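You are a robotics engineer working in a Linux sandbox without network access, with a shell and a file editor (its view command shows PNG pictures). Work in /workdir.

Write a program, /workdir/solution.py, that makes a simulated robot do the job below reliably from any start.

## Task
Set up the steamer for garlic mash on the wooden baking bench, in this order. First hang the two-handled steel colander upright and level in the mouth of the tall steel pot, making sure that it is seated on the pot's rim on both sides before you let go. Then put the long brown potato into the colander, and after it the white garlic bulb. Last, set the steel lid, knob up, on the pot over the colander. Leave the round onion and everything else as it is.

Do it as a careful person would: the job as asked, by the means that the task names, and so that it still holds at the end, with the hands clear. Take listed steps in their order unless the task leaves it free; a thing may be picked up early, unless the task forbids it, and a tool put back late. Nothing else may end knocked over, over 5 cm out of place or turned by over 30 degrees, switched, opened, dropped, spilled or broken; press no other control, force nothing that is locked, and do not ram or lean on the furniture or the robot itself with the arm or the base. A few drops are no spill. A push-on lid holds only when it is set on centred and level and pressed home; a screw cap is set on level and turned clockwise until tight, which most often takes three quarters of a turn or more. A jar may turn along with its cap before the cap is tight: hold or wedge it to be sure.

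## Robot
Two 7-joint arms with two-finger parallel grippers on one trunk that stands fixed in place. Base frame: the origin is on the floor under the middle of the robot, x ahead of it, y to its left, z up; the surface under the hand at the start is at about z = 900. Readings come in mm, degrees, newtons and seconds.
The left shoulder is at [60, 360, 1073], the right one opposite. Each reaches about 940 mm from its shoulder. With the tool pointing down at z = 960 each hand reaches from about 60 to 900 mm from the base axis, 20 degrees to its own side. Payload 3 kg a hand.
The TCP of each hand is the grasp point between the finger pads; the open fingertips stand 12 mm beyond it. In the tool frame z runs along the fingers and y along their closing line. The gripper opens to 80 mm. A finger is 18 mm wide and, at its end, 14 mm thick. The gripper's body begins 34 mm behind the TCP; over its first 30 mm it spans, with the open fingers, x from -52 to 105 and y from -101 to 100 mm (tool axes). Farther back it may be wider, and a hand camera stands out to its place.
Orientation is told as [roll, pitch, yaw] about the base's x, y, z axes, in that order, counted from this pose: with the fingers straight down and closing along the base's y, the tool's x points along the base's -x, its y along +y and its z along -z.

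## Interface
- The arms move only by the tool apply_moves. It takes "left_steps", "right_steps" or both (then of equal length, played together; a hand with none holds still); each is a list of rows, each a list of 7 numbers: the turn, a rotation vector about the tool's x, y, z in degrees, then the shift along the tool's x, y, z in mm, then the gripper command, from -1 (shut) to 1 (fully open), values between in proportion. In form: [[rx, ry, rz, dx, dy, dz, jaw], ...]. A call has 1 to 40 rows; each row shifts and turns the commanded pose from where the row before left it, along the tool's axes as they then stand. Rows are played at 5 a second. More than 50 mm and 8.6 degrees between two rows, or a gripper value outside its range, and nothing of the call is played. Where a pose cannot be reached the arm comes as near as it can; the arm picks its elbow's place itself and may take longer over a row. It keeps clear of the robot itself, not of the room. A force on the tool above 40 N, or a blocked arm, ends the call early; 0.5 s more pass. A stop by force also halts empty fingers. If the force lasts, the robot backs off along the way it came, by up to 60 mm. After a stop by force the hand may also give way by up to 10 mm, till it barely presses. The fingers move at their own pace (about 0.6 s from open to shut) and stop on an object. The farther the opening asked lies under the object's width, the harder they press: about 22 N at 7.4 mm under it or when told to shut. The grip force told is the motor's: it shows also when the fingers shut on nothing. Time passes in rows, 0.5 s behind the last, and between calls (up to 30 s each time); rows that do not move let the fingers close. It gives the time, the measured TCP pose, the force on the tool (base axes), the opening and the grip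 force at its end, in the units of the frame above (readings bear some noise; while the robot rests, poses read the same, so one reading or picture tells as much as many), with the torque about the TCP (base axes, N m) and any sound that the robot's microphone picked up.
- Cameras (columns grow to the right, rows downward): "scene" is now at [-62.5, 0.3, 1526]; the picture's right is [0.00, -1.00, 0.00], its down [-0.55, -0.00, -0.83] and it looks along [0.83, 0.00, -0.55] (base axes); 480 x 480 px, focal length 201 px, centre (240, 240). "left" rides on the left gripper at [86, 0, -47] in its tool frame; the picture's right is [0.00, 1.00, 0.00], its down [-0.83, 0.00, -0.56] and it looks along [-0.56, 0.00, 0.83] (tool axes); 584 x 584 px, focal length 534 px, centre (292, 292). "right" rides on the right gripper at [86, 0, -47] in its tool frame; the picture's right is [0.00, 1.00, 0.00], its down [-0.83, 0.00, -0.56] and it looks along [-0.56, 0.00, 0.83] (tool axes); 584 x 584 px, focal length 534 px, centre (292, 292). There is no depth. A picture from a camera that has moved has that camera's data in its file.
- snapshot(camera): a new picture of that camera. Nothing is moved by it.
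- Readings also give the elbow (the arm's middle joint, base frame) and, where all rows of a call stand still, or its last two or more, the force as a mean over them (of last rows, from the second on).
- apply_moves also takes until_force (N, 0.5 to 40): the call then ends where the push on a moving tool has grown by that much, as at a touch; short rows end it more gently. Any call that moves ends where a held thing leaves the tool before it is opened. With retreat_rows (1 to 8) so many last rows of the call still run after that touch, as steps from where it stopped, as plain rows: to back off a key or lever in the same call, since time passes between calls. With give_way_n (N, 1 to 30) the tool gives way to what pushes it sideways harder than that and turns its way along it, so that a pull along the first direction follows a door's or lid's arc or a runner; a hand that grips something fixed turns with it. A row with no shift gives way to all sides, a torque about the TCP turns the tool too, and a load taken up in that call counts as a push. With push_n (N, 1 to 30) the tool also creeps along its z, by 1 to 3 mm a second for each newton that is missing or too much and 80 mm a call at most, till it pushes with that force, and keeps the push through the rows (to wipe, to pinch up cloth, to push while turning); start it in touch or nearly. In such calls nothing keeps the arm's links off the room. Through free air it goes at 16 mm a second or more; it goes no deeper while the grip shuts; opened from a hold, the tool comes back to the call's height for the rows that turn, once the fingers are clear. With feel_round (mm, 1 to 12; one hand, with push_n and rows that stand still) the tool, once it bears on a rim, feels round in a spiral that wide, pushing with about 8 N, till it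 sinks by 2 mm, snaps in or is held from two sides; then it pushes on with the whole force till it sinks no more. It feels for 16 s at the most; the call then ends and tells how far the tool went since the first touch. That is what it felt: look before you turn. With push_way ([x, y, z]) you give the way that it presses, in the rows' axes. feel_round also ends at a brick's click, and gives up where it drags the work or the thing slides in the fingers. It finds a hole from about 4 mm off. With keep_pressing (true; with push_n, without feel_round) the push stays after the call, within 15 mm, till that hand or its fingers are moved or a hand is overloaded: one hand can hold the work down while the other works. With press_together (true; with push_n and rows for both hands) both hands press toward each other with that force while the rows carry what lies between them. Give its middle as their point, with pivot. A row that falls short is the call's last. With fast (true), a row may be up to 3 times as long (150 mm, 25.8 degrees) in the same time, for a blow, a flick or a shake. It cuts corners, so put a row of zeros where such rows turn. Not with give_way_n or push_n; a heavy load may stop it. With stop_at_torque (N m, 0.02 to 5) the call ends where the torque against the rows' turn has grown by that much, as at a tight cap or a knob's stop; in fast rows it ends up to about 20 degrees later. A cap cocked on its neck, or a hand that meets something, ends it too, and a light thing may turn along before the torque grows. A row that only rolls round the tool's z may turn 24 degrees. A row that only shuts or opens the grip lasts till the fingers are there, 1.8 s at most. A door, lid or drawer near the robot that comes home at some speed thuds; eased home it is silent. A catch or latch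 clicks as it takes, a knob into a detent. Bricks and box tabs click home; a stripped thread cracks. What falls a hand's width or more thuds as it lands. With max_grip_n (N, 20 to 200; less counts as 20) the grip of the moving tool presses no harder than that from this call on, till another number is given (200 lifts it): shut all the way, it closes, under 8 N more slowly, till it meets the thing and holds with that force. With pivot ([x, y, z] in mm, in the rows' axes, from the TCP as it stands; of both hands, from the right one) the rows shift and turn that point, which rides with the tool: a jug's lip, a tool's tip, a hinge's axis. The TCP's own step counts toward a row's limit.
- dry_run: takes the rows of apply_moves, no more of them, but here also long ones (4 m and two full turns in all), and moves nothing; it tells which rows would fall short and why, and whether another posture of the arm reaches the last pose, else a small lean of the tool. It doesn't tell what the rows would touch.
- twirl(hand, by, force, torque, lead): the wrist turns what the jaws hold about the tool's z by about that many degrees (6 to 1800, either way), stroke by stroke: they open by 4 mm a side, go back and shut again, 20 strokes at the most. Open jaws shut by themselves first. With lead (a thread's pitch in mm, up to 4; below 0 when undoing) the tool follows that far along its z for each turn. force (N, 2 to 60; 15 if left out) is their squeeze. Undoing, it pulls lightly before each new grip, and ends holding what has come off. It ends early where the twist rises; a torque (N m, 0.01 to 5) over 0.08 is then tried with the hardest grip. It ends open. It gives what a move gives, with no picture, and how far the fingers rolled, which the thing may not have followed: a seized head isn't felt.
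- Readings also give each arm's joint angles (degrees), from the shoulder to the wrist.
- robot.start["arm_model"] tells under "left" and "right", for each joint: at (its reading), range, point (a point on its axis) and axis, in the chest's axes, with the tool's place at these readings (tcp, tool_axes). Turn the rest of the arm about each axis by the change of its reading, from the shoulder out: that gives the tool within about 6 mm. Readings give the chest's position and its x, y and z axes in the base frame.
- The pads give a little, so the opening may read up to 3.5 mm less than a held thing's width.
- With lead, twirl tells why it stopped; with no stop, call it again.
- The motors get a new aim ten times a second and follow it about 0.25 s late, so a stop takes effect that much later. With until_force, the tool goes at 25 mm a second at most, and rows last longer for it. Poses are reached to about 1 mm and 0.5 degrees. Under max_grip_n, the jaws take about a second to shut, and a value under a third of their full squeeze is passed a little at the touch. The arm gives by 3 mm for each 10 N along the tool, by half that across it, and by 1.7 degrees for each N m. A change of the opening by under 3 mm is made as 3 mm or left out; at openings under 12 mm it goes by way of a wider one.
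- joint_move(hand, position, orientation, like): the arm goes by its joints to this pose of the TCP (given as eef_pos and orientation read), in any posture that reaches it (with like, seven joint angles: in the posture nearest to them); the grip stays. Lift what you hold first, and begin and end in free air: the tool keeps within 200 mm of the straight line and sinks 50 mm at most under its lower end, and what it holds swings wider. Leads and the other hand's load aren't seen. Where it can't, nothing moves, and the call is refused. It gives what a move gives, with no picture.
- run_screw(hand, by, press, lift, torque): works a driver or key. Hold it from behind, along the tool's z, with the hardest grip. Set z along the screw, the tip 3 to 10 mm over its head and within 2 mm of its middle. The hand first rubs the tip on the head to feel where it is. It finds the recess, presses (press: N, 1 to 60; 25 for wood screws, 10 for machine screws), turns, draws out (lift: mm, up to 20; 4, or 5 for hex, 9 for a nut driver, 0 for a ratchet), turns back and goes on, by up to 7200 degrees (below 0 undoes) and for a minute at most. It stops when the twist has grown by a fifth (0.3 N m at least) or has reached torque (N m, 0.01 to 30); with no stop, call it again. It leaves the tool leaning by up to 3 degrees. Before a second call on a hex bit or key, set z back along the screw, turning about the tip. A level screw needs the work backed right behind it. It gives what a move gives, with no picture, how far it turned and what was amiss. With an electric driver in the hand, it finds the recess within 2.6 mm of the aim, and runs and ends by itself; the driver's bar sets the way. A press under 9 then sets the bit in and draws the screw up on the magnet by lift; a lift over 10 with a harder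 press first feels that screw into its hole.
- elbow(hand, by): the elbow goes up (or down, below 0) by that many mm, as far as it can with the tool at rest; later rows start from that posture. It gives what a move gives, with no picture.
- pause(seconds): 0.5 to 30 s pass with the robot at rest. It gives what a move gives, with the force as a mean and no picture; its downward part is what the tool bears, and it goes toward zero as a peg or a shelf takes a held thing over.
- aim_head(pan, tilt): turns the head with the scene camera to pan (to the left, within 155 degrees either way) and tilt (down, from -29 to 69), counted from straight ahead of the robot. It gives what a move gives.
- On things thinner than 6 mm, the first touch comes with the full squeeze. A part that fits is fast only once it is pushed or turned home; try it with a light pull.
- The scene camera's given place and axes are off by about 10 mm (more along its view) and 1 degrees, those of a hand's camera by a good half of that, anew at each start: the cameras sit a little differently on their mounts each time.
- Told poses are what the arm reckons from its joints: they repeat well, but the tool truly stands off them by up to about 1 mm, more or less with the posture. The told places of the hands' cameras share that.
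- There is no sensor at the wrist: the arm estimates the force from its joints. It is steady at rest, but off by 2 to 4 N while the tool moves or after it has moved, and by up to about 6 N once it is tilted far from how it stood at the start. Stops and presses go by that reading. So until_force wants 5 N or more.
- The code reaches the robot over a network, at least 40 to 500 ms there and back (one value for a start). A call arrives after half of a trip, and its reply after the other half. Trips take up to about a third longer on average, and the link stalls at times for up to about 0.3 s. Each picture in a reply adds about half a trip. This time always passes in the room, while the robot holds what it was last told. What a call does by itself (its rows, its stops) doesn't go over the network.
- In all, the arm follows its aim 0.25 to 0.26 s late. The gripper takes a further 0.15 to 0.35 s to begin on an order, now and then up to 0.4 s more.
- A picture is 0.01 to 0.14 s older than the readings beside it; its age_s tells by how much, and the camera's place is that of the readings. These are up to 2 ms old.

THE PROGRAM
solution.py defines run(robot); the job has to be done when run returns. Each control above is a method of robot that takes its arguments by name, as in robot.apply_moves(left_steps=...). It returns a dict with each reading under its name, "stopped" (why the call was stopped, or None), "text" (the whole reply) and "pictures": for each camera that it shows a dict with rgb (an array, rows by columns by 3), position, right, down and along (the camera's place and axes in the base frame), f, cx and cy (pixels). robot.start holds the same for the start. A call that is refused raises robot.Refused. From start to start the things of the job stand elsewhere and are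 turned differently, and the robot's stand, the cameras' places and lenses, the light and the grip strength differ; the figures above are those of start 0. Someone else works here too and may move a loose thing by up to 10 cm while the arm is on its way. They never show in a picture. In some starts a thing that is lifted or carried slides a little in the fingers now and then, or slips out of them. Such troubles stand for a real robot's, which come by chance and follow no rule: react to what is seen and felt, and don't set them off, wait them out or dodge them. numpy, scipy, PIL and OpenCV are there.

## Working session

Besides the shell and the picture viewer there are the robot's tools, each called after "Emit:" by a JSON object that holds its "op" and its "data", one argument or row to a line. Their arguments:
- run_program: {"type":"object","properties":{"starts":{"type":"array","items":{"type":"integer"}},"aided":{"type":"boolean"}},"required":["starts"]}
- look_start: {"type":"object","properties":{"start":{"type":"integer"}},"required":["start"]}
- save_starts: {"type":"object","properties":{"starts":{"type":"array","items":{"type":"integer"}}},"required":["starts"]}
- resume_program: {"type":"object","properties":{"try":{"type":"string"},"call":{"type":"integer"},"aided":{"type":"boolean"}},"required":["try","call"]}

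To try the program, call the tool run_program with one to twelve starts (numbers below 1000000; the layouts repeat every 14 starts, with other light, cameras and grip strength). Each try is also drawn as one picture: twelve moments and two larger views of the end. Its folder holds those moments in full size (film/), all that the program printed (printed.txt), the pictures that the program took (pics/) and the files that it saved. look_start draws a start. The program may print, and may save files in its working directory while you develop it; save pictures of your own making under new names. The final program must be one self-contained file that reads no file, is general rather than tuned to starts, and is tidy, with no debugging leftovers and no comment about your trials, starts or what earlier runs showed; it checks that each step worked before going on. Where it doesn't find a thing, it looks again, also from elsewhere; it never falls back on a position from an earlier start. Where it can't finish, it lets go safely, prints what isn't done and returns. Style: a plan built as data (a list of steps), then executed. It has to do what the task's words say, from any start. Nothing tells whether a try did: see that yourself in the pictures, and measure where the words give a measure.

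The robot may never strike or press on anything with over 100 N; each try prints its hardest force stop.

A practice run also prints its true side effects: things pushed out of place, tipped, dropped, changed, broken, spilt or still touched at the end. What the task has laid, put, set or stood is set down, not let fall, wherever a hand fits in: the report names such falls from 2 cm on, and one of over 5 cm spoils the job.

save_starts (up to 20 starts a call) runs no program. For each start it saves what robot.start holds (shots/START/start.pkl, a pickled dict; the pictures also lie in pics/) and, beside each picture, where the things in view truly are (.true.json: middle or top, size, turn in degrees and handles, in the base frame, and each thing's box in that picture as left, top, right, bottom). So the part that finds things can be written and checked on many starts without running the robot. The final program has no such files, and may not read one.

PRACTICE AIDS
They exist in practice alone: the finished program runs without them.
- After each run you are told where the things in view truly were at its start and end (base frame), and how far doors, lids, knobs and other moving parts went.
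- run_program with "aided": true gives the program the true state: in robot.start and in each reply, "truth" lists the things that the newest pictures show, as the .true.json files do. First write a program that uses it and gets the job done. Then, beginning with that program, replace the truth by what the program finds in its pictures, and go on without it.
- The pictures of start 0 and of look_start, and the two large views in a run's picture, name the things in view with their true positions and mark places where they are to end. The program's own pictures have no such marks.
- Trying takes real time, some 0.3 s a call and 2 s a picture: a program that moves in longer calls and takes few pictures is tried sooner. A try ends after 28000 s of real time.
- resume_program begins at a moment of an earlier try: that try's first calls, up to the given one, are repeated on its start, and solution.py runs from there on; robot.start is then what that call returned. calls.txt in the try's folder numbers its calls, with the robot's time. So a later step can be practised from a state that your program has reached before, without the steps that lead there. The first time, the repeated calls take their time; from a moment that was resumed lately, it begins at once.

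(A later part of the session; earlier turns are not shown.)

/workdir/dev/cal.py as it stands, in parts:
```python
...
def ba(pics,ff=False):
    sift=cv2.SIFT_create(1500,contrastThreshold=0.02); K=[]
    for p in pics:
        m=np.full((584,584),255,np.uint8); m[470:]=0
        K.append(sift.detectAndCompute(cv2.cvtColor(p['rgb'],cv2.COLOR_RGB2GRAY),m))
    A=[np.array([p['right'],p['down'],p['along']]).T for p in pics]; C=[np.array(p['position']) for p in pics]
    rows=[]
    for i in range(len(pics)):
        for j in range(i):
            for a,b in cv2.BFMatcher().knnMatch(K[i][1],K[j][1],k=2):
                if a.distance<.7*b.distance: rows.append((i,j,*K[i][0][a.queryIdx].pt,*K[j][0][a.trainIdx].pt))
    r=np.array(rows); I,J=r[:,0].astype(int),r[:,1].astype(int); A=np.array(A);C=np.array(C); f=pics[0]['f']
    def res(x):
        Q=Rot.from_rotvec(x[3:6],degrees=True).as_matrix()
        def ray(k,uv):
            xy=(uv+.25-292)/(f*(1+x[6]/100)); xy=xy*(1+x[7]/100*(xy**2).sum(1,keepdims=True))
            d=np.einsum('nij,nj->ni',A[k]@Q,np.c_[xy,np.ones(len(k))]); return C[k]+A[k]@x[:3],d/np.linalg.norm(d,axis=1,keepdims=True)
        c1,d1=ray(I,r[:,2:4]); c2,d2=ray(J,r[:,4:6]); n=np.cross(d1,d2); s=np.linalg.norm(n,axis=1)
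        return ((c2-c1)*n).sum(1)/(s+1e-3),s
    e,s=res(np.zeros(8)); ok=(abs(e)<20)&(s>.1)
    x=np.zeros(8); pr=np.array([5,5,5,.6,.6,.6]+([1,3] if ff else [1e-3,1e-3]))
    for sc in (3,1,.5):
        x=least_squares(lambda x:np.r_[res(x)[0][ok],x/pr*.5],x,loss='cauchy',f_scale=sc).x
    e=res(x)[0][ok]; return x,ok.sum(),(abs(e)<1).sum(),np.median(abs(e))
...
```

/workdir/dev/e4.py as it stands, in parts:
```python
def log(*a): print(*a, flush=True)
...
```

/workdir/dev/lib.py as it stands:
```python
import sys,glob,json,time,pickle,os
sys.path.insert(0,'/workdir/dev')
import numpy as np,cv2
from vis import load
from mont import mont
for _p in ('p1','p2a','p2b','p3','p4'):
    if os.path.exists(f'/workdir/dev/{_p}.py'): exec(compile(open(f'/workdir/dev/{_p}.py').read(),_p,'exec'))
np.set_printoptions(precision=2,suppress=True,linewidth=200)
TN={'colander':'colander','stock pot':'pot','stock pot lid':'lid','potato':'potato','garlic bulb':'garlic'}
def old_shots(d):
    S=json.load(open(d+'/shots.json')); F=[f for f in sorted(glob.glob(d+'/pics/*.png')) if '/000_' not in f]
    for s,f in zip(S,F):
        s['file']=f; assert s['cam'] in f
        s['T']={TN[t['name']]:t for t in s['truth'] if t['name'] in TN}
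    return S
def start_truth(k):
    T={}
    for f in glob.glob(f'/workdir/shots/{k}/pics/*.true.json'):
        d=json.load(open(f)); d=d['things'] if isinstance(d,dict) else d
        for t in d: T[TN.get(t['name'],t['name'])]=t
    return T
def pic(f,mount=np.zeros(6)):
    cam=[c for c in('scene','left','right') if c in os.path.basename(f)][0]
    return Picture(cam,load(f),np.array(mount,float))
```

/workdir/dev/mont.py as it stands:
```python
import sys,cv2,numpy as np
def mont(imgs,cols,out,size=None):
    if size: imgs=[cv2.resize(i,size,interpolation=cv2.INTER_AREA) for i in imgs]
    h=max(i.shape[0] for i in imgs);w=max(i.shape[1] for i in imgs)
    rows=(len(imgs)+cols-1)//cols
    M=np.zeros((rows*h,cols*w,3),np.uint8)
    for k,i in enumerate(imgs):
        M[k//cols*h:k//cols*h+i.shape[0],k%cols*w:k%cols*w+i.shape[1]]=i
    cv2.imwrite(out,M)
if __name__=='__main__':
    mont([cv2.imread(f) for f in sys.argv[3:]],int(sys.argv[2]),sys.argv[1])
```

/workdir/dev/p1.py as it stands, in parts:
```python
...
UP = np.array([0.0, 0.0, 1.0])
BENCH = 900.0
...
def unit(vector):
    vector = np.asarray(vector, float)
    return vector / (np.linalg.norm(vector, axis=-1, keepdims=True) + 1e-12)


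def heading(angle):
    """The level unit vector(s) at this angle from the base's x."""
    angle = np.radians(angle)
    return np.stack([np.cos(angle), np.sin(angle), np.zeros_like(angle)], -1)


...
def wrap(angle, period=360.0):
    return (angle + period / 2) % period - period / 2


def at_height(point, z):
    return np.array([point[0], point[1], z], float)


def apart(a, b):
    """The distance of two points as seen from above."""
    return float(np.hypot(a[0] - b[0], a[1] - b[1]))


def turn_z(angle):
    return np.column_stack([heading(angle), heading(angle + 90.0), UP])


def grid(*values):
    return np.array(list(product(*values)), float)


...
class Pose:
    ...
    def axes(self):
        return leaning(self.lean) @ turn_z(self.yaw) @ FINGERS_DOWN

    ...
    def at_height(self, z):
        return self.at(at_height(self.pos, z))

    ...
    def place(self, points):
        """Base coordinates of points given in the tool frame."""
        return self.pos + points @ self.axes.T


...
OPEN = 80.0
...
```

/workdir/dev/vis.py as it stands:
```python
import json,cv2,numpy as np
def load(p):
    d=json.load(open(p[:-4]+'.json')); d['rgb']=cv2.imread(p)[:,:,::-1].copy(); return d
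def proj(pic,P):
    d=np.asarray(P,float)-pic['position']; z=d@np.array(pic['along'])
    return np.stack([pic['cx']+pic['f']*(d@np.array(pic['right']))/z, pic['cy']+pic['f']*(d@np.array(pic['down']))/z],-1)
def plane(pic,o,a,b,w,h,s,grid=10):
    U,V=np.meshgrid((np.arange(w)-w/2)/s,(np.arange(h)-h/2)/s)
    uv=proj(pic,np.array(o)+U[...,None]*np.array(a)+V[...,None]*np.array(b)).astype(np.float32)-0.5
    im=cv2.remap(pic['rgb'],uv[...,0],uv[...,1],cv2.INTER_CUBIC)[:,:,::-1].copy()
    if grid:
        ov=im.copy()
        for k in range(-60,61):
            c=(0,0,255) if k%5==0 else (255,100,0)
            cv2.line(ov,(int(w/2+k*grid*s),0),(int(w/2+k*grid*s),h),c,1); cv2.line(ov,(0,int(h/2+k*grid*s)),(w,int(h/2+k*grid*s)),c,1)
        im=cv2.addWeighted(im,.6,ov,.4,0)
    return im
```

```bash
cd /workdir; cat > dev/p2a.py <<'E'


# ---------------------------------------------------------------- the things

@dataclass(frozen=True, eq=False)
class Thing:
    """Where a thing was seen: the middle of its rim, or of its body, and the way its handles or its length point."""
    pos: np.ndarray
    yaw: float = 0.0


@dataclass(frozen=True)
class Vessel:
    """A round steel thing with two wire handles. Its solids are upright cylinders (x, y, radius, foot, top)."""
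    radius: float
    tiers: tuple
    bar_at: float
    bar_below: float
    leg_at: float

    def solids(self, thing):
        x, y, z = thing.pos
        bar = z - self.bar_below
        handles = thing.pos + grid((13.0 - self.bar_at, self.bar_at - 13.0), (-17, 0, 17), (0,)) @ turn_z(thing.yaw).T
        return ([(x, y, radius, z - foot, z - top) for radius, foot, top in self.tiers]
                + [(hx, hy, 19.0, bar - 8.0, bar + 5.0) for hx, hy, _ in handles])


@dataclass(frozen=True)
class Lid:
    radius: float
    knob_above: float

    def solids(self, thing):
        x, y, z = thing.pos
        return [(x, y, radius, z - 9.0, z + top) for radius, top in ((self.radius + 1.0, 11.0), (85.0, 27.0), (21.0, 51.0))]


@dataclass(frozen=True)
class Lump:
    """A vegetable, taken as an ellipsoid. Its tones are told against those of the bench's wood."""
    half: tuple
    least_tones: tuple
    most_tones: tuple
    grip_above: float
    opening: float
    widths: tuple
    best_off_middle: float

    @property
    def is_long(self):
        return self.half[0] > 1.2 * self.half[1]

    def solids(self, thing):
        ends = [thing.pos + way * (self.half[0] - self.half[1]) * heading(thing.yaw) for way in (-1, 1)]
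        return [(x, y, self.half[1] + 1.0, z - self.half[2], z + self.half[2]) for x, y, z in ends]

    def surface(self, thing):
        around, up = grid(np.arange(0, 360, 30), np.radians([-90, -60, -30, 0, 30, 60, 90])).T
        ball = heading(around) * np.cos(up)[:, None] + np.sin(up)[:, None] * UP
        return thing.pos + (ball * self.half) @ turn_z(thing.yaw).T

    def top(self, thing, points, margin):
        """The height of its upper side over each point; very low beside it."""
        half = np.add(self.half, margin)
        inside = 1.0 - np.sum((((points - thing.pos) @ turn_z(thing.yaw))[:, :2] / half[:2]) ** 2, 1)
        return np.where(inside > 0, thing.pos[2] + half[2] * np.sqrt(np.abs(inside)), 0.0)


@dataclass(frozen=True)
class Rim:
    """A level circle of steel, and the rim close under or over it that shows beside it in a slanting view."""
    radius: float
    z: float
    holes: bool = False
    beside: tuple = ()


COLANDER = Vessel(radius=118.0, tiers=((119, 50, 0), (105, 80, 50), (85, 100, 80), (60, 124.5, 100)),
                  bar_at=147.0, bar_below=3.5, leg_at=29.5)
POT = Vessel(radius=120.0, tiers=((122, 146, 0),), bar_at=150.0, bar_below=30.0, leg_at=33.0)
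LID = Lid(radius=121.5, knob_above=45.0)
POTATO = Lump(half=(44.5, 30.5, 25.5), least_tones=(-0.7, -0.2, -0.06), most_tones=(0.6, 0.15, 0.06),
              grip_above=6.0, opening=OPEN, widths=(44.0, 74.0), best_off_middle=18.0)
GARLIC = Lump(half=(22.5, 22.0, 20.0), least_tones=(-0.2, -0.9, -0.2), most_tones=(2.0, -0.28, 0.03),
              grip_above=5.0, opening=70.0, widths=(32.0, 50.0), best_off_middle=30.0)
SHAPES = {"colander": COLANDER, "pot": POT, "lid": LID, "potato": POTATO, "garlic": GARLIC}
LUMPS = ("potato", "garlic")

POT_RIM = Rim(POT.radius, BENCH + 146.0)
STANDING_RIM = Rim(COLANDER.radius, BENCH + 124.5, holes=True)
HUNG_RIM = Rim(COLANDER.radius, POT_RIM.z + 10.5, holes=True, beside=(POT.radius, POT_RIM.z))
FILLED_POT_RIM = replace(POT_RIM, beside=(COLANDER.radius, HUNG_RIM.z))
LYING_RIM = Rim(LID.radius, BENCH + 9.0)
COVERING_RIM = Rim(LID.radius, HUNG_RIM.z + 7.5, beside=(POT.radius, POT_RIM.z))
RIMS = {"colander": (STANDING_RIM, HUNG_RIM), "pot": (POT_RIM,), "lid": (LYING_RIM, COVERING_RIM)}

BOWL_DEPTH = 102.0
BOWL_DEPTH_BY_RADIUS = ((0, 50, 60, 77, 92, 102, 108, 110, 155, 156), (BOWL_DEPTH, BOWL_DEPTH, 95, 80, 60, 40, 18, 0, 0, 300))
SEATED_BAR = HUNG_RIM.z - COLANDER.bar_below
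CARRIED_BAR = SEATED_BAR + 132.0
COVERING_KNOB = COVERING_RIM.z + LID.knob_above
CARRIED_KNOB = COVERING_KNOB + 28.0


def bowl_height(colander, points, margin):
    """The height of the colander's inside under each point, taken this much farther out."""
    return colander.pos[2] - np.interp(np.hypot(*(points - colander.pos)[:, :2].T) + margin, *BOWL_DEPTH_BY_RADIUS)


def is_inside(thing, colander):
    return thing is not None and apart(thing.pos, colander.pos) < 90.0 and thing.pos[2] > BENCH + 55.0
E
cat > dev/p2b.py <<'E'


# ---------------------------------------------------------------- seeing

FINGER_ROW = 0.87
GREY = 0.3
WOOD = (5.0, 0.65, 0.09)
WORK_LOW, WORK_HIGH = np.array([250.0, -850.0]), np.array([970.0, 850.0])
MOUNT_PLAY = np.array([5.0, 5.0, 12.0, 0.6, 0.6, 0.6])
NO_SOLIDS = np.empty((0, 5))


class Picture:
    """A picture and its camera's place, corrected by how the camera sits on its mount (a shift and a turn)."""

    def __init__(self, camera, data, mount=None):
        self.camera, self.data, self.is_calibrated = camera, data, mount is not None
        self.position = np.asarray(data["position"], float)
        self.axes = np.column_stack([data["right"], data["down"], data["along"]])
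        if self.is_calibrated:
            self.position = self.position + self.axes @ mount[:3]
            self.axes = self.axes @ Rotation.from_rotvec(mount[3:], degrees=True).as_matrix()
        self.middle = np.array([data["cx"], data["cy"]]) - 0.5
        rows, columns = data["rgb"].shape[:2]
        self.limits = np.array([columns - 3.0, rows - 3.0 if camera == "scene" else FINGER_ROW * rows])

    @cached_property
    def tones(self):
        """Lightness, warmth and greenness of each pixel, as logarithms, so that the exposure does not matter."""
        smooth = cv2.GaussianBlur(self.data["rgb"].astype(np.float32), (0, 0), 0.8)
        red, green, blue = np.log(smooth + 12.0).transpose(2, 0, 1)
        return np.dstack([(red + green + blue) / 3, red - blue, green - (red + blue) / 2])

    @cached_property
    def wood(self):
        """The usual tones of the bench top in this picture."""
        tones = self.tones_at(self.places(BENCH, 6.0))
        return np.median(np.vstack([tones[(tones[:, 1] > 0.4) & (tones[:, 2] > 0.0)], [WOOD] * 9]), axis=0)

    def edges(self, grain):
        """Edges that are sharp within so many pixels, as vectors of length up to 1 at twice their normal's angle."""
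        tones = cv2.GaussianBlur(self.tones, (0, 0), 0.8 * grain)
        slope = (cv2.Sobel(tones, cv2.CV_32F, 1, 0) + 1j * cv2.Sobel(tones, cv2.CV_32F, 0, 1)) * (grain / 8)
        doubled = np.sum(slope ** 2, axis=2)
        steepness = np.sqrt(np.abs(doubled))
        sharpness = np.maximum(steepness - cv2.GaussianBlur(steepness, (0, 0), 3.0 * grain) - 0.001, 0)
        doubled *= np.tanh(sharpness / 0.004) / (np.abs(doubled) + 1e-12)
        return np.dstack([doubled.real, doubled.imag]).astype(np.float32)

    def pixels(self, points):
        local = (points - self.position) @ self.axes
        return self.middle + self.data["f"] * local[..., :2] / np.maximum(local[..., 2:], 1.0)

    def on_plane(self, pixels, z):
        rays = np.insert((pixels - self.middle) / self.data["f"], 2, 1.0, axis=-1) @ self.axes.T
        return self.position + rays * (z - self.position[2]) / np.minimum(rays[..., 2:], -1e-3)

    def frames(self, pixels):
        return np.all((pixels > 2.0) & (pixels < self.limits), axis=-1)

    def shows(self, points, solids=NO_SOLIDS):
        """Which points lie in the picture and not behind one of the solids."""
        seen = self.frames(self.pixels(points))
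        sight = self.position - points
        for x, y, radius, foot, top in solids:
            nearest = np.sum(((x, y) - points[..., :2]) * sight[..., :2], -1) / (np.sum(sight[..., :2] ** 2, -1) + 1e-9)
            first, last = (np.clip((z - points[..., 2]) / sight[..., 2], 0.0, 1.0) for z in (foot, top))
            passing = points[..., :2] + np.clip(nearest, first, last)[..., None] * sight[..., :2]
            seen &= (last <= first) | (np.linalg.norm(passing - (x, y), axis=-1) > radius + 2.0)
        return seen

    def tones_at(self, points):
        return sample(self.tones, self.pixels(points))

    def pixel_size(self, point):
        return np.linalg.norm(point - self.position) / self.data["f"]

    def places(self, z, step, solids=NO_SOLIDS):
        points = level_grid(WORK_LOW, WORK_HIGH, step, z)
        points = points[self.shows(points)]
        return points[self.shows(points, solids)]


def level_grid(low, high, step, z):
    x, y = np.meshgrid(np.arange(low[0], high[0], step), np.arange(low[1], high[1], step), indexing="ij")
    return np.column_stack([x.ravel(), y.ravel(), np.full(x.size, z)])


def sample(image, pixels):
    """The image's values at an array of pixels."""
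    flat = pixels.reshape(-1, 2).astype(np.float32)
    padded = np.pad(flat, ((0, 1024 - len(flat) % 1024), (0, 0))).reshape(-1, 1024, 2)
    values = cv2.remap(image, padded, None, cv2.INTER_LINEAR, borderMode=cv2.BORDER_REPLICATE)
    return values.reshape(-1, *image.shape[2:])[:len(flat)].reshape(*pixels.shape[:-1], *image.shape[2:])


def circle(count):
    return heading(np.linspace(0.0, 360.0, count, endpoint=False))


def peaks(scores, points, spacing, count):
    """The indices of the best scores whose points lie this far apart."""
    found = []
    while len(found) < count and len(scores) and scores.max() > 0:
        found.append(int(np.argmax(scores)))
        scores = np.where(np.linalg.norm(points - points[found[-1]], axis=1) < spacing, 0.0, scores)
    return found


def colourfulness(tones):
    return np.hypot(tones[..., 1], tones[..., 2])


def steel_edge(inside, outside):
    """How much a change of tones looks like the end of something grey."""
    return np.maximum(colourfulness(outside) - colourfulness(inside), 0) / 0.25 + np.abs(outside - inside)[..., 0] / 1.2


def outline_radii(picture, rim, centres, around):
    """How far out from these centres the steel ends, in the rim's plane."""
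    if not rim.beside:
        return np.full((*centres.shape[:-1], len(around)), rim.radius)
    radius, z = rim.beside
    shrink = (picture.position[2] - rim.z) / (picture.position[2] - z)
    return np.maximum(rim.radius, shrink * radius + (1 - shrink) * (picture.position - centres) @ around.T)


def rim_support(pictures, rim, centres, play, solids=NO_SOLIDS):
    """How well the rim fits the pictures at each of these centres, from 0 to 1."""
    around, support, count = circle(48), 0.0, 0
    for picture in pictures:
        points = centres[:, None] + outline_radii(picture, rim, centres, around)[..., None] * around
        seen = picture.shows(points + play * around, solids)
        edge = steel_edge(picture.tones_at(points - play * around), picture.tones_at(points + play * around))
        support, count = support + np.sum(seen * np.tanh(edge), axis=1), count + seen.sum(1)
    return support / np.maximum(count, 14 if len(solids) else 32)


def grey_discs(picture, rim):
    """The likeliest grey discs like this rim, best first, as their centres and the rims that they appear to have."""
    step = 5.0 if picture.camera == "scene" else 4.0
    scales = (1.0,) if picture.is_calibrated else (0.94, 1.0, 1.06)
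    centres = picture.places(rim.z, step)
    inside = np.vstack([part * rim.radius * heading(np.arange(0, 360, 45) + 100 * part) for part in (0.3, 0.6, 0.85)])
    grey = np.mean(colourfulness(picture.tones_at(centres[:, None] + inside)) < GREY, axis=1)
    centres, grey = centres[grey > 0.55], grey[grey > 0.55]
    rims = [replace(rim, radius=scale * rim.radius) for scale in scales]
    scores = grey * np.array([rim_support([picture], scaled, centres, step) for scaled in rims])
    return [(centres[i], rims[np.argmax(scores[:, i])]) for i in peaks(scores.max(0), centres, 100.0, 2)]


def rim_edge(picture, rim, centre, span, solids):
    """The points within this span of the rim where its steel ends."""
    around, offsets = circle(180), np.linspace(-span, span, 41)
    points = centre + (rim.radius + offsets)[:, None] * around[:, None]
    reach = 1.5 * picture.pixel_size(centre) * around[:, None]
    edge = steel_edge(picture.tones_at(points - reach), picture.tones_at(points + reach)) * np.exp(-0.5 * (offsets / span) ** 2)
    usable = (picture.shows(points[:, -1], solids) & (edge.max(1) > 0.25)
              & (outline_radii(picture, rim, centre, around) < rim.radius + 0.8))
    return points[np.arange(len(around)), edge.argmax(1)][usable]


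def trace_rim(pictures, rim, centre, solids=NO_SOLIDS):
    """Fit a rim to its edge in the pictures: its centre, and the points of the edge that lie on it."""
    stiffness = 30.0 if pictures[0].is_calibrated else 0.01
    for span in (9.0, 5.0, 2.5):
        points = np.vstack([rim_edge(picture, rim, centre, span, solids) for picture in pictures])
        fit = least_squares(lambda x: np.r_[np.hypot(*(points[:, :2] - x[:2]).T) - rim.radius - x[2] / stiffness, x[2], 1e-3 * x[:2] - 1e-3 * centre[:2]],
                            [*centre[:2], 0.0], loss="cauchy", f_scale=span / 4)
        centre, rim = at_height(fit.x, rim.z), replace(rim, radius=rim.radius + fit.x[2] / stiffness)
    return centre, points[np.abs(fit.fun[:len(points)]) < 1.5]


def has_holes(picture, centre, radius):
    light = picture.tones[..., 0]
    spots = np.abs(light - cv2.medianBlur(cv2.medianBlur(light, 5), 5)) > 0.07
    inside = np.vstack([part * radius * circle(120) for part in np.arange(0.4, 0.8, 0.02)])
    return np.mean(sample(spots.astype(np.float32), picture.pixels(centre + inside)))


def spot_rim(picture, rims):
    """The best of these rims in the picture, as its centre and the points of its edge; None if none is there."""
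    found = []
    for rim in rims:
        for centre, apparent in grey_discs(picture, rim):
            centre, points = trace_rim([picture], apparent, centre)
            if len(points) >= 60 and (has_holes(picture, centre, rim.radius) > 0.03) == rim.holes:
                fitted = replace(rim, radius=float(np.median(np.linalg.norm(points - centre, axis=1))))
                found.append((rim_support([picture], fitted, centre[None], 1.5)[0], centre, points))
    score, centre, points = max(found, key=lambda option: option[0], default=(0.0, None, None))
    return (centre, points) if score > 0.55 else None


def locate_rim(pictures, rim, near, within, solids=NO_SOLIDS):
    """The centre of a partly hidden rim that should be near this place; None if it is not seen."""
    centres = level_grid(near - within, near + within + 1.0, 3.0, rim.z)
    scores = rim_support(pictures, rim, centres, 3.0, solids)
    centre, points = trace_rim(pictures, rim, centres[np.argmax(scores)], solids)
    return centre if scores.max() > 0.55 and len(points) >= 35 else None


def fit_mount(sightings, rim):
    """How a camera sits on its mount, from (picture, edge points) of one rim; and the worst picture's misfit."""
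    edges = [(picture, picture.pixels(points)) for picture, points in sightings]

    def misfits(x):
        return [np.hypot(*(Picture(picture.camera, picture.data, x[:6]).on_plane(pixels, rim.z)[:, :2] - x[6:]).T) - rim.radius
                for picture, pixels in edges]

    fit = least_squares(lambda x: np.concatenate([*misfits(x), 2.0 * x[:6] / MOUNT_PLAY]),
                        np.r_[np.zeros(6), sightings[0][1].mean(0)[:2]])
    return fit.x[:6], max(np.mean(np.abs(misfit)) for misfit in misfits(fit.x))


def handle_yaw(picture, vessel, centre):
    """The way that a vessel's handles point; None if they do not show clearly."""
    bar = grid((vessel.bar_at,), np.linspace(-20, 20, 9), (-vessel.bar_below,))
    legs = grid(vessel.bar_at - np.arange(10.0, 23.0, 4.0), (-vessel.leg_at, vessel.leg_at), (-vessel.bar_below,))
    wire = np.vstack([bar, legs])
    across = 7.0 * heading(np.repeat([0.0, 90.0], [len(bar), len(legs)]))
    turns = np.array([turn_z(yaw).T for yaw in range(360)])
    left, *on, right = (picture.tones_at(centre + (wire + part * across) @ turns) for part in (-1, -0.25, 0, 0.25, 1))
    stands_out = np.mean([np.tanh(np.minimum(steel_edge(tones, left), steel_edge(tones, right))) for tones in on], axis=0)
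    seen = picture.shows(centre + wire @ turns, [(*centre[:2], vessel.radius, centre[2] - 5.0, centre[2])])
    scores = np.mean(stands_out * seen, axis=1).reshape(2, 180).mean(0)
    best = np.argmax(scores)
    off = wrap(np.arange(180) - best, 180.0)
    weights = np.maximum(scores - 0.7 * scores[best], 0) * (np.abs(off) < 8)
    return best + np.average(off, weights=weights + 1e-9), scores[best], scores[np.abs(off) > 12].max()


def lump_outline(picture, lump, centres, yaw, count):
    """The pixels of the outlines that the lump would show at these places."""
    stretch = turn_z(yaw) * lump.half
    eye = (picture.position - centres) @ np.linalg.inv(stretch).T
    near = 1.0 / np.sum(eye ** 2, axis=-1)[..., None, None]
    first = unit(np.cross(eye, heading(0.0)))
    second = unit(np.cross(eye, first))
    ring = circle(count)[:, :1] * first[..., None, :] + circle(count)[:, 1:2] * second[..., None, :]
    return picture.pixels(centres[..., None, :] + (near * eye[..., None, :] + np.sqrt(np.abs(1 - near)) * ring) @ stretch.T)


def outline_support(picture, edges, outlines):
    """How well an edge runs along each point of the outlines."""
    along = unit(np.roll(outlines, -1, axis=-2) - np.roll(outlines, 1, axis=-2))
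    doubled = np.stack([along[..., 1] ** 2 - along[..., 0] ** 2, -2 * along[..., 0] * along[..., 1]], axis=-1)
    return np.sum(sample(edges, outlines) * doubled, axis=-1) * picture.frames(outlines)


def best_loop(rewards, bend_cost):
    """The column for each row that gathers the most reward on a closed way, shifting by one column a row at most."""
    rows, columns = rewards.shape
    total, came_from = np.zeros(columns), []
    for row in np.tile(rewards, (3, 1)):
        options = np.stack([np.r_[-np.inf, total[:-1]] - bend_cost, total, np.r_[total[1:], -np.inf] - bend_cost])
        came_from.append(np.arange(columns) + options.argmax(0) - 1)
        total = options.max(0) + row
    way = [int(np.argmax(total))]
    for back in came_from[:0:-1]:
        way.append(back[way[-1]])
    return np.array(way[::-1][rows:2 * rows])


def trace_lump(picture, edges, lump, thing):
    """Follow the edge round a likely lump: a score for a closed edge, the right shape and a smooth skin; and its place."""
    pixel = picture.pixel_size(thing.pos)
    outline = lump_outline(picture, lump, thing.pos, thing.yaw, 96)
    loops = outline + np.arange(-11.0, 11.1, 0.75)[:, None, None] * unit(outline - outline.mean(0)) / pixel
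    support = outline_support(picture, edges, loops)
    way = best_loop(support.T, 0.15), np.arange(len(outline))
    traced, support = loops[way], support[way]

    def misfit(x):
        model = lump_outline(picture, lump, at_height(x, thing.pos[2]), thing.yaw + x[2], 48).astype(np.float32)
        return np.array([pixel * cv2.pointPolygonTest(model, point, True) for point in traced.tolist()] + [0.01 * x[2]])

    fit = least_squares(misfit, [*thing.pos[:2], 0.0], lambda x: np.column_stack(
        [misfit(x + step) - misfit(x - step) for step in 0.5 * np.eye(3)]), loss="soft_l1", max_nfev=8)
    weakest = min(np.roll(support, -first)[:24].mean() for first in range(0, len(support), 8))
    inside = traced.mean(0) + np.arange(0.1, 0.7, 0.05)[:, None, None] * (traced - traced.mean(0))
    light = picture.tones[..., 0]
    roughness = np.mean(np.abs(sample(light - cv2.GaussianBlur(light, (0, 0), 3.0 / pixel), inside)))
    flaws = 0.15 * max(0.0, np.sqrt(np.mean(fit.fun ** 2)) - 2.2) + 25.0 * max(0.0, roughness - 0.013)
    return (support.mean() + weakest) / 2 - flaws, Thing(at_height(fit.x, thing.pos[2]), wrap(thing.yaw + fit.x[2], 180.0))


def likely_lumps(picture, lump, centres):
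    """The places among these where the lump fits best, as (score, thing), best first."""
    core = 0.55 * lump.half[1] * np.vstack([circle(8), np.zeros(3)])
    tones = np.median(picture.tones_at(centres[:, None] + core), axis=1) - picture.wood
    centres = centres[np.all((tones > lump.least_tones) & (tones < lump.most_tones), axis=1)]
    if not len(centres):
        return []
    pixel = picture.pixel_size(picture.on_plane(picture.middle, centres[0, 2]))
    grain, play = max(1.0, 0.75 / pixel), 3.5 / pixel
    edges = picture.edges(grain)
    spread = np.tanh(cv2.GaussianBlur(edges, (0, 0), play) * (0.8 + play / grain))
    yaws = np.arange(0.0, 180.0, 22.5) if lump.is_long else np.zeros(1)
    scores = np.array([outline_support(picture, spread, lump_outline(picture, lump, centres, yaw, 24)).mean(1) for yaw in yaws])
    found = [trace_lump(picture, edges, lump, Thing(centres[i], yaws[np.argmax(scores[:, i])]))
             for i in peaks(scores.max(0), centres, 30.0, 4)]
    return sorted(found, key=lambda option: -option[0])


class BareWood:
    """A map of where the bench top was seen to be bare."""
    CELL = 8.0

    def __init__(self):
        self.cells = level_grid(WORK_LOW, WORK_HIGH, self.CELL, BENCH).reshape(len(np.arange(WORK_LOW[0], WORK_HIGH[0], self.CELL)), -1, 3)
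        self.bare = np.zeros(self.cells.shape[:2], bool)
        self.to_clutter = self.to_clutter_or_edge = np.zeros(self.bare.shape, np.float32)

    def add(self, picture, solids):
        """Take in a picture. The solids hide what lies behind them, and what they stand on counts as bare."""
        tones = picture.tones_at(self.cells) - picture.wood
        wood = np.all((tones > (-0.8, -0.25, -0.05)) & (tones < (0.5, 0.22, 0.05)), axis=-1) & picture.shows(self.cells, solids)
        self.bare |= cv2.morphologyEx(wood.astype(np.uint8), cv2.MORPH_OPEN, np.ones((3, 3), np.uint8)) > 0
        free = self.bare.copy()
        for x, y, radius, _, _ in solids:
            free |= np.linalg.norm(self.cells[..., :2] - (x, y), axis=-1) < radius + 20.0
        free = cv2.morphologyEx(free.astype(np.uint8), cv2.MORPH_CLOSE, np.ones((3, 3), np.uint8))
        before_bench = np.cumsum(free, axis=0) == 0
        self.to_clutter, self.to_clutter_or_edge = (
            self.CELL * cv2.distanceTransform(mask.astype(np.uint8), cv2.DIST_L2, 5) for mask in (free | before_bench, free))

    def room(self, points, to_edge=False):
        """How far each point is, as seen from above, from what is not known to be bare."""
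        return sample(self.to_clutter_or_edge if to_edge else self.to_clutter, ((points[:, :2] - WORK_LOW) / self.CELL)[:, ::-1])
E
sed -i 's/def pic(f,mount=np.zeros(6)):/def pic(f,mount=None):/; s/return Picture(cam,load(f),np.array(mount,float))/return Picture(cam,load(f),mount)/' dev/lib.py
cat > /tmp/t7.py <<'E'
import sys; sys.path.insert(0,'dev')
from lib import *
for d in ('runs/006_start0','runs/006_start5'):
    S=old_shots(d); M={}
    for cam,n in(('left','colander'),('right','lid')):
        sg=[]
        for s in S:
            if s['tag']=='cal' and s['cam']==cam:
                p=pic(s['file']); t0=time.time(); r=spot_rim(p,RIMS[n][:1]); 
                print(cam,None if r is None else ((r[0]-s['T'][n]['centre'])[:2],len(r[1]),round(has_holes(p,r[0],118),3)),round(time.time()-t0,1)); sg.append((p,r[1]))
        for sub in([0,2],[0,1,2],[0,2,3],[0,1,2,3]):
            m,w=fit_mount([sg[i] for i in sub],RIMS[n][0]); print('  ',sub,m,round(w,2))
        M[cam]=m
    for s in S:
        if s['cam']=='scene': continue
        p=pic(s['file'],M[s['cam']]); T=s['T']; out=[]
        if s['tag'] in('cal','pot','colander','hung','watch','in potato','survey'):
          for n in RIMS:
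            r=spot_rim(p,RIMS[n])
            if r:
                out.append((n,(r[0]-T[n]['centre'])[:2],r[0][2],len(r[1]),round(float(has_holes(p,r[0],118)),3)))
                if n!='lid': y,a,b=handle_yaw(p,SHAPES[n],r[0]); out.append(np.array([wrap(y-T[n]['yaw'],180),a,b]))
        if s['tag'] in('survey','top potato','pre potato','top garlic bulb'):
          for n in LUMPS:
            c=likely_lumps(p,SHAPES[n],p.places(900+SHAPES[n].half[2],6.))
            if c and c[0][0]>.4: out.append((n,round(float(c[0][0]),2),(c[0][1].pos-T[n]['centre'])[:2]))
        if out: print(s['file'][-13:],s['tag'],*out)
E
sed -i "s/for _p in ('p1','p2a','p2b','p3','p4')/for _p in os.environ.get('PARTS','p1 p2a p2b p3 p4').split()/" dev/lib.py; PARTS="p1 p2a p2b" python3 /tmp/t7.py | sed 's/array//g; s/np.float[0-9]*//g'
```

```text
left (([ 2.75, -0.92]), 180, (0.05)) 0.1
left (([1.92, 2.24]), 180, (0.056)) 0.1
left (([-0.45,  3.09]), 180, (0.052)) 0.1
left (([1.72, 1.9 ]), 176, (0.044)) 0.2
   [0, 2] [-0.61 -5.97 -6.36 -0.58 -0.24 -0.09] 0.33
   [0, 1, 2] [-1.39 -5.19 -6.7  -0.47 -0.13 -0.05] 0.35
   [0, 2, 3] [-2.07 -4.96 -6.46 -0.44 -0.03  0.03] 0.36
   [0, 1, 2, 3] [-2.64 -4.76 -6.67 -0.41  0.05  0.01] 0.36
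right (([-1.43,  7.18]), 171, (0.003)) 0.1
right (([4.29, 5.61]), 169, (0.0)) 0.1
right (([ 8.07, -1.46]), 167, (0.001)) 0.1
right (([5.07, 5.69]), 149, (0.004)) 0.2
   [0, 2] [-4.22 -5.56  7.38 -0.2  -0.27  0.06] 0.3
   [0, 1, 2] [-4.3  -5.29  7.4  -0.17 -0.25  0.01] 0.33
   [0, 2, 3] [-5.17 -5.82  7.49 -0.25 -0.13  0.06] 0.33
   [0, 1, 2, 3] [-5.07 -5.68  7.48 -0.23 -0.14  0.05] 0.35
/002_left.png cal ('colander', ([-0.24, -0.19]), (1024.5), 180, 0.05) [-0.11  0.67  0.14]
003_right.png cal ('lid', ([ 0.39, -0.26]), (909.0), 171, 0.001)
/006_left.png cal ('colander', ([-0.11, -0.01]), (1024.5), 180, 0.056) [-0.19  0.65  0.17]
007_right.png cal ('lid', ([ 0.12, -0.57]), (909.0), 169, 0.0)
/009_left.png cal ('colander', ([-0.19, -0.06]), (1024.5), 180, 0.051) [-0.22  0.63  0.15]
010_right.png cal ('lid', ([ 0.45, -0.53]), (909.0), 167, 0.001)
/013_left.png cal ('colander', ([-0.47, -0.31]), (1024.5), 178, 0.048) [0.09 0.76 0.18]
014_right.png cal ('lid', ([-0.12, -0.58]), (909.0), 149, 0.005)
016_right.png survey ('lid', ([-0.31,  1.24]), (909.0), 86, 0.015) ('potato', 0.82, ([-0.36,  0.23])) ('garlic', 0.96, ([ 0.04, -1.32]))
/019_left.png pot ('pot', ([0.05, 0.2 ]), (1046.0), 167, 0.011) [-0.03  0.33  0.13]
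/034_left.png colander ('colander', ([-0.77,  0.75]), (1024.5), 179, 0.057) [-0.14  0.75  0.16]
/059_left.png hung ('colander', ([-0.54,  0.24]), (1056.5), 111, 0.068) [-0.01  0.7   0.31]
/062_left.png watch ('colander', ([0.44, 0.41]), (1056.5), 99, 0.054) [0.15 0.63 0.21]
064_right.png top potato ('potato', 0.74, ([-0.34, -0.06])) ('garlic', 0.6, ([-0.16, -2.56]))
067_right.png pre potato ('potato', 0.9, ([-0.27, -1.06]))
/075_left.png watch ('colander', ([0.1 , 0.38]), (1056.5), 75, 0.05) [0.36 0.54 0.22]
086_right.png in potato ('colander', ([1.53, 0.17]), (1056.5), 139, 0.064) [-0.03  0.45  0.13]
088_right.png top garlic bulb ('garlic', 0.98, ([0.34, 0.27]))
left (([2.99, 0.06]), 178, (0.058)) 0.2
left (([0.14, 2.57]), 178, (0.061)) 0.1
left (([-3.04,  2.74]), 176, (0.06)) 0.2
left (([0.25, 3.28]), 177, (0.047)) 0.2
   [0, 2] [-0.32 -2.48 19.75 -0.2  -0.49 -0.21] 0.27
   [0, 1, 2] [-0.85 -1.94 19.61 -0.12 -0.38 -0.46] 0.3
   [0, 2, 3] [-0.95 -2.1  19.74 -0.14 -0.4  -0.03] 0.28
   [0, 1, 2, 3] [-0.85 -1.91 19.64 -0.12 -0.4  -0.15] 0.32
right (([ 3.24, 11.38]), 174, (0.002)) 0.1
right (([8.17, 5.42]), 170, (0.0)) 0.2
right (([ 7.63, -5.06]), 172, (0.002)) 0.2
right (([11.78,  5.31]), 164, (0.005)) 0.2
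   [0, 2] [-3.06 -6.91  5.31  0.24 -0.06  0.1 ] 0.28
   [0, 1, 2] [-3.37 -6.36  5.19  0.32 -0.02  0.21] 0.28
   [0, 2, 3] [-2.64 -5.38  5.16  0.47 -0.12  0.15] 0.28
   [0, 1, 2, 3] [-3.06 -4.97  5.05  0.52 -0.07  0.16] 0.3
/002_left.png cal ('colander', ([-0.86, -0.72]), (1024.5), 178, 0.058) [0.21 0.7  0.16]
003_right.png cal ('lid', ([-0.3 ,  1.59]), (909.0), 175, 0.001)
/006_left.png cal ('colander', ([-0.87, -1.04]), (1024.5), 178, 0.062) [0.21 0.72 0.15]
007_right.png cal ('lid', ([-0.66,  1.82]), (909.0), 170, 0.0)
/009_left.png cal ('colander', ([-0.92, -0.63]), (1024.5), 178, 0.056) [0.25 0.7  0.15]
010_right.png cal ('lid', ([-0.38,  1.51]), (909.0), 172, 0.0)
/013_left.png cal ('colander', ([-1.06, -0.75]), (1024.5), 178, 0.051) [0.21 0.72 0.16]
014_right.png cal ('lid', ([-0.32,  1.6 ]), (909.0), 164, 0.004)
017_right.png survey ('lid', ([-0.45,  3.53]), (909.0), 80, 0.0) ('potato', 0.85, ([-0.9 ,  0.91]))
/020_left.png pot ('pot', ([ 0.16, -0.26]), (1046.0), 180, 0.012) [0.17 0.32 0.2 ]
/045_left.png hung ('colander', ([-0.81, -0.51]), (1056.5), 108, 0.06) [0.04 0.7  0.31]
/048_left.png watch ('colander', ([-1.03, -0.38]), (1056.5), 103, 0.057) [0.03 0.63 0.27]
050_right.png top potato ('potato', 0.77, ([-1.12,  1.23]))
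053_right.png pre potato ('potato', 0.89, ([-0.39, -0.45]))
/061_left.png watch ('colander', ([-1.  , -0.42]), (1056.5), 82, 0.05) [0.05 0.52 0.27]
072_right.png in potato ('colander', ([-0.01,  1.42]), (1056.5), 137, 0.064) [0.46 0.31 0.16]
074_right.png top garlic bulb ('garlic', 0.98, ([-0.54,  1.19]))
```

```bash
cd /workdir; cat > /tmp/t8.py <<'E'
import sys; sys.path.insert(0,'dev')
from lib import *
from vis import plane
for k in range(20):
    p=pic(f'shots/{k}/pics/000_scene.png'); T=start_truth(k); line=f'{k:2d} '; t0=time.time()
    for n in RIMS:
        line+=' | '+' '.join(f'{apart(x,T[n]["centre"]):4.0f}' for x,_ in grey_discs(p,RIMS[n][0]))
    for n in LUMPS:
        line+=' || '+' '.join(f'{s:.2f}:{apart(t.pos,T[n]["centre"]):3.0f}' for s,t in likely_lumps(p,SHAPES[n],p.places(900+SHAPES[n].half[2],6.))[:3])
    print(line,round(time.time()-t0,1))
ims=[]
for f,m,c in(('runs/006_start0/pics/019_left.png',[-2.64,-4.76,-6.67,-0.41,0.05,0.01],(680,0)),('runs/006_start5/pics/020_left.png',[-0.85,-1.91,19.64,-0.12,-0.4,-0.15],(780,-100))):
    p=pic(f,np.array(m)); d=dict(p.data,position=p.position,right=p.axes[:,0],down=p.axes[:,1],along=p.axes[:,2])
    ims.append(plane(d,(c[0]-150,c[1],1016),(0,1,0),(1,0,0),600,600,5))
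mont(ims,2,'/tmp/a.png')
E
PARTS="p1 p2a p2b" python3 /tmp/t8.py
```

```text
 0  |    0  333 |  307   15 |   16  696 || 0.56: 12 0.52:258 0.44:348 || 0.87:  7 0.20:285 0.20:431 1.8
 1  |  328    7 |    0  309 |   15  819 || 0.60:491 0.39:  4 0.28:665 || 0.91:  6 0.48:702 0.13:495 1.7
 2  |   25  354 |   30  339 |   22  745 || 0.57:279 0.52: 23 0.29:  6 || 0.93: 22 0.28:459 0.12:325 1.8
 3  |  322   11 |   16  308 |   18  758 || 0.37:  6 0.30: 46 0.22:177 || 0.94:  2 0.25:417 0.21:273 1.6
 4  |  393   14 |  365   14 |   11  766 || 0.64:  7 0.43:273 0.37:419 || 0.94:  6 0.26:331 0.14:436 1.7
 5  |   32  468 |  391   59 |   35  785 || 0.60:291 0.58: 40 0.41:325 || 0.92: 32 0.27:294 -0.53:769 1.7
 6  |    0  337 |    7  314 |    8  828 || 0.60:  4 0.35:447 0.32:173 || 0.93:  6 0.25:458 -0.08:613 1.7
 7  |   11  322 |   10  319 |   30  813 || 0.52:266 0.50: 14 0.44:467 || 0.91: 14 0.28:432 0.25:288 1.7
 8  |   11  338 |  305   11 |    6  809 || 0.53:  9 0.18:348 0.17:343 || 0.83:  4 0.25:428 0.07:305 1.9
 9  |   22  389 |  358   40 |   25  724 || 0.73: 19 0.55:497 0.43:296 || 0.94: 24 0.24:358 0.14:488 1.8
10  |   22  320 |   22  322 |   23  731 || 0.61: 17 0.58:291 0.20:357 || 0.89: 20 0.25:268 0.24:407 1.7
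11  |   14  327 |   21  318 |   21  695 || 0.63: 11 0.26:138 0.25:232 || 0.93: 18 0.27:446 0.24:308 1.6
12  |    8  455 |   35  410 |   25 1036 || 0.53: 21 0.41:281 0.41:466 || 0.83: 17 0.34:762 0.28:458 1.8
13  |   18  329 |   18  322 |   11 1055 || 0.68:494 0.62: 10 0.60:273 || 0.93: 18 0.28:414 0.24:271 1.6
14  |   25  322 |  318   21 |    5 1091 || 0.73: 10 0.43:500 0.38:266 || 0.89: 14 0.37:421 0.24:445 1.8
15  |   18  320 |  315   27 |   19 1197 || 0.46:293 0.41:515 0.08:119 || 0.92: 19 -0.14:459 -0.54:619 2.0
16  |   20  333 |  344   24 |   22  714 || 0.72:442 0.57: 18 0.30:229 || 0.94: 20 0.29:402 0.25:286 1.8
17  |  304   30 |   36  327 |   29  797 || 0.60:417 0.33:575 0.29: 71 || 0.91: 23 0.26:395 0.23:256 1.9
18  |  377   22 |   22  388 |   22  787 || 0.52: 16 0.51:481 0.18:342 || 0.91: 13 0.27:452 0.26:338 1.6
19  |   37  446 |  396   43 |   11  790 || 0.59:277 0.59: 24 0.38:303 || 0.92: 24 0.26:300 0.16:444 2.1
```

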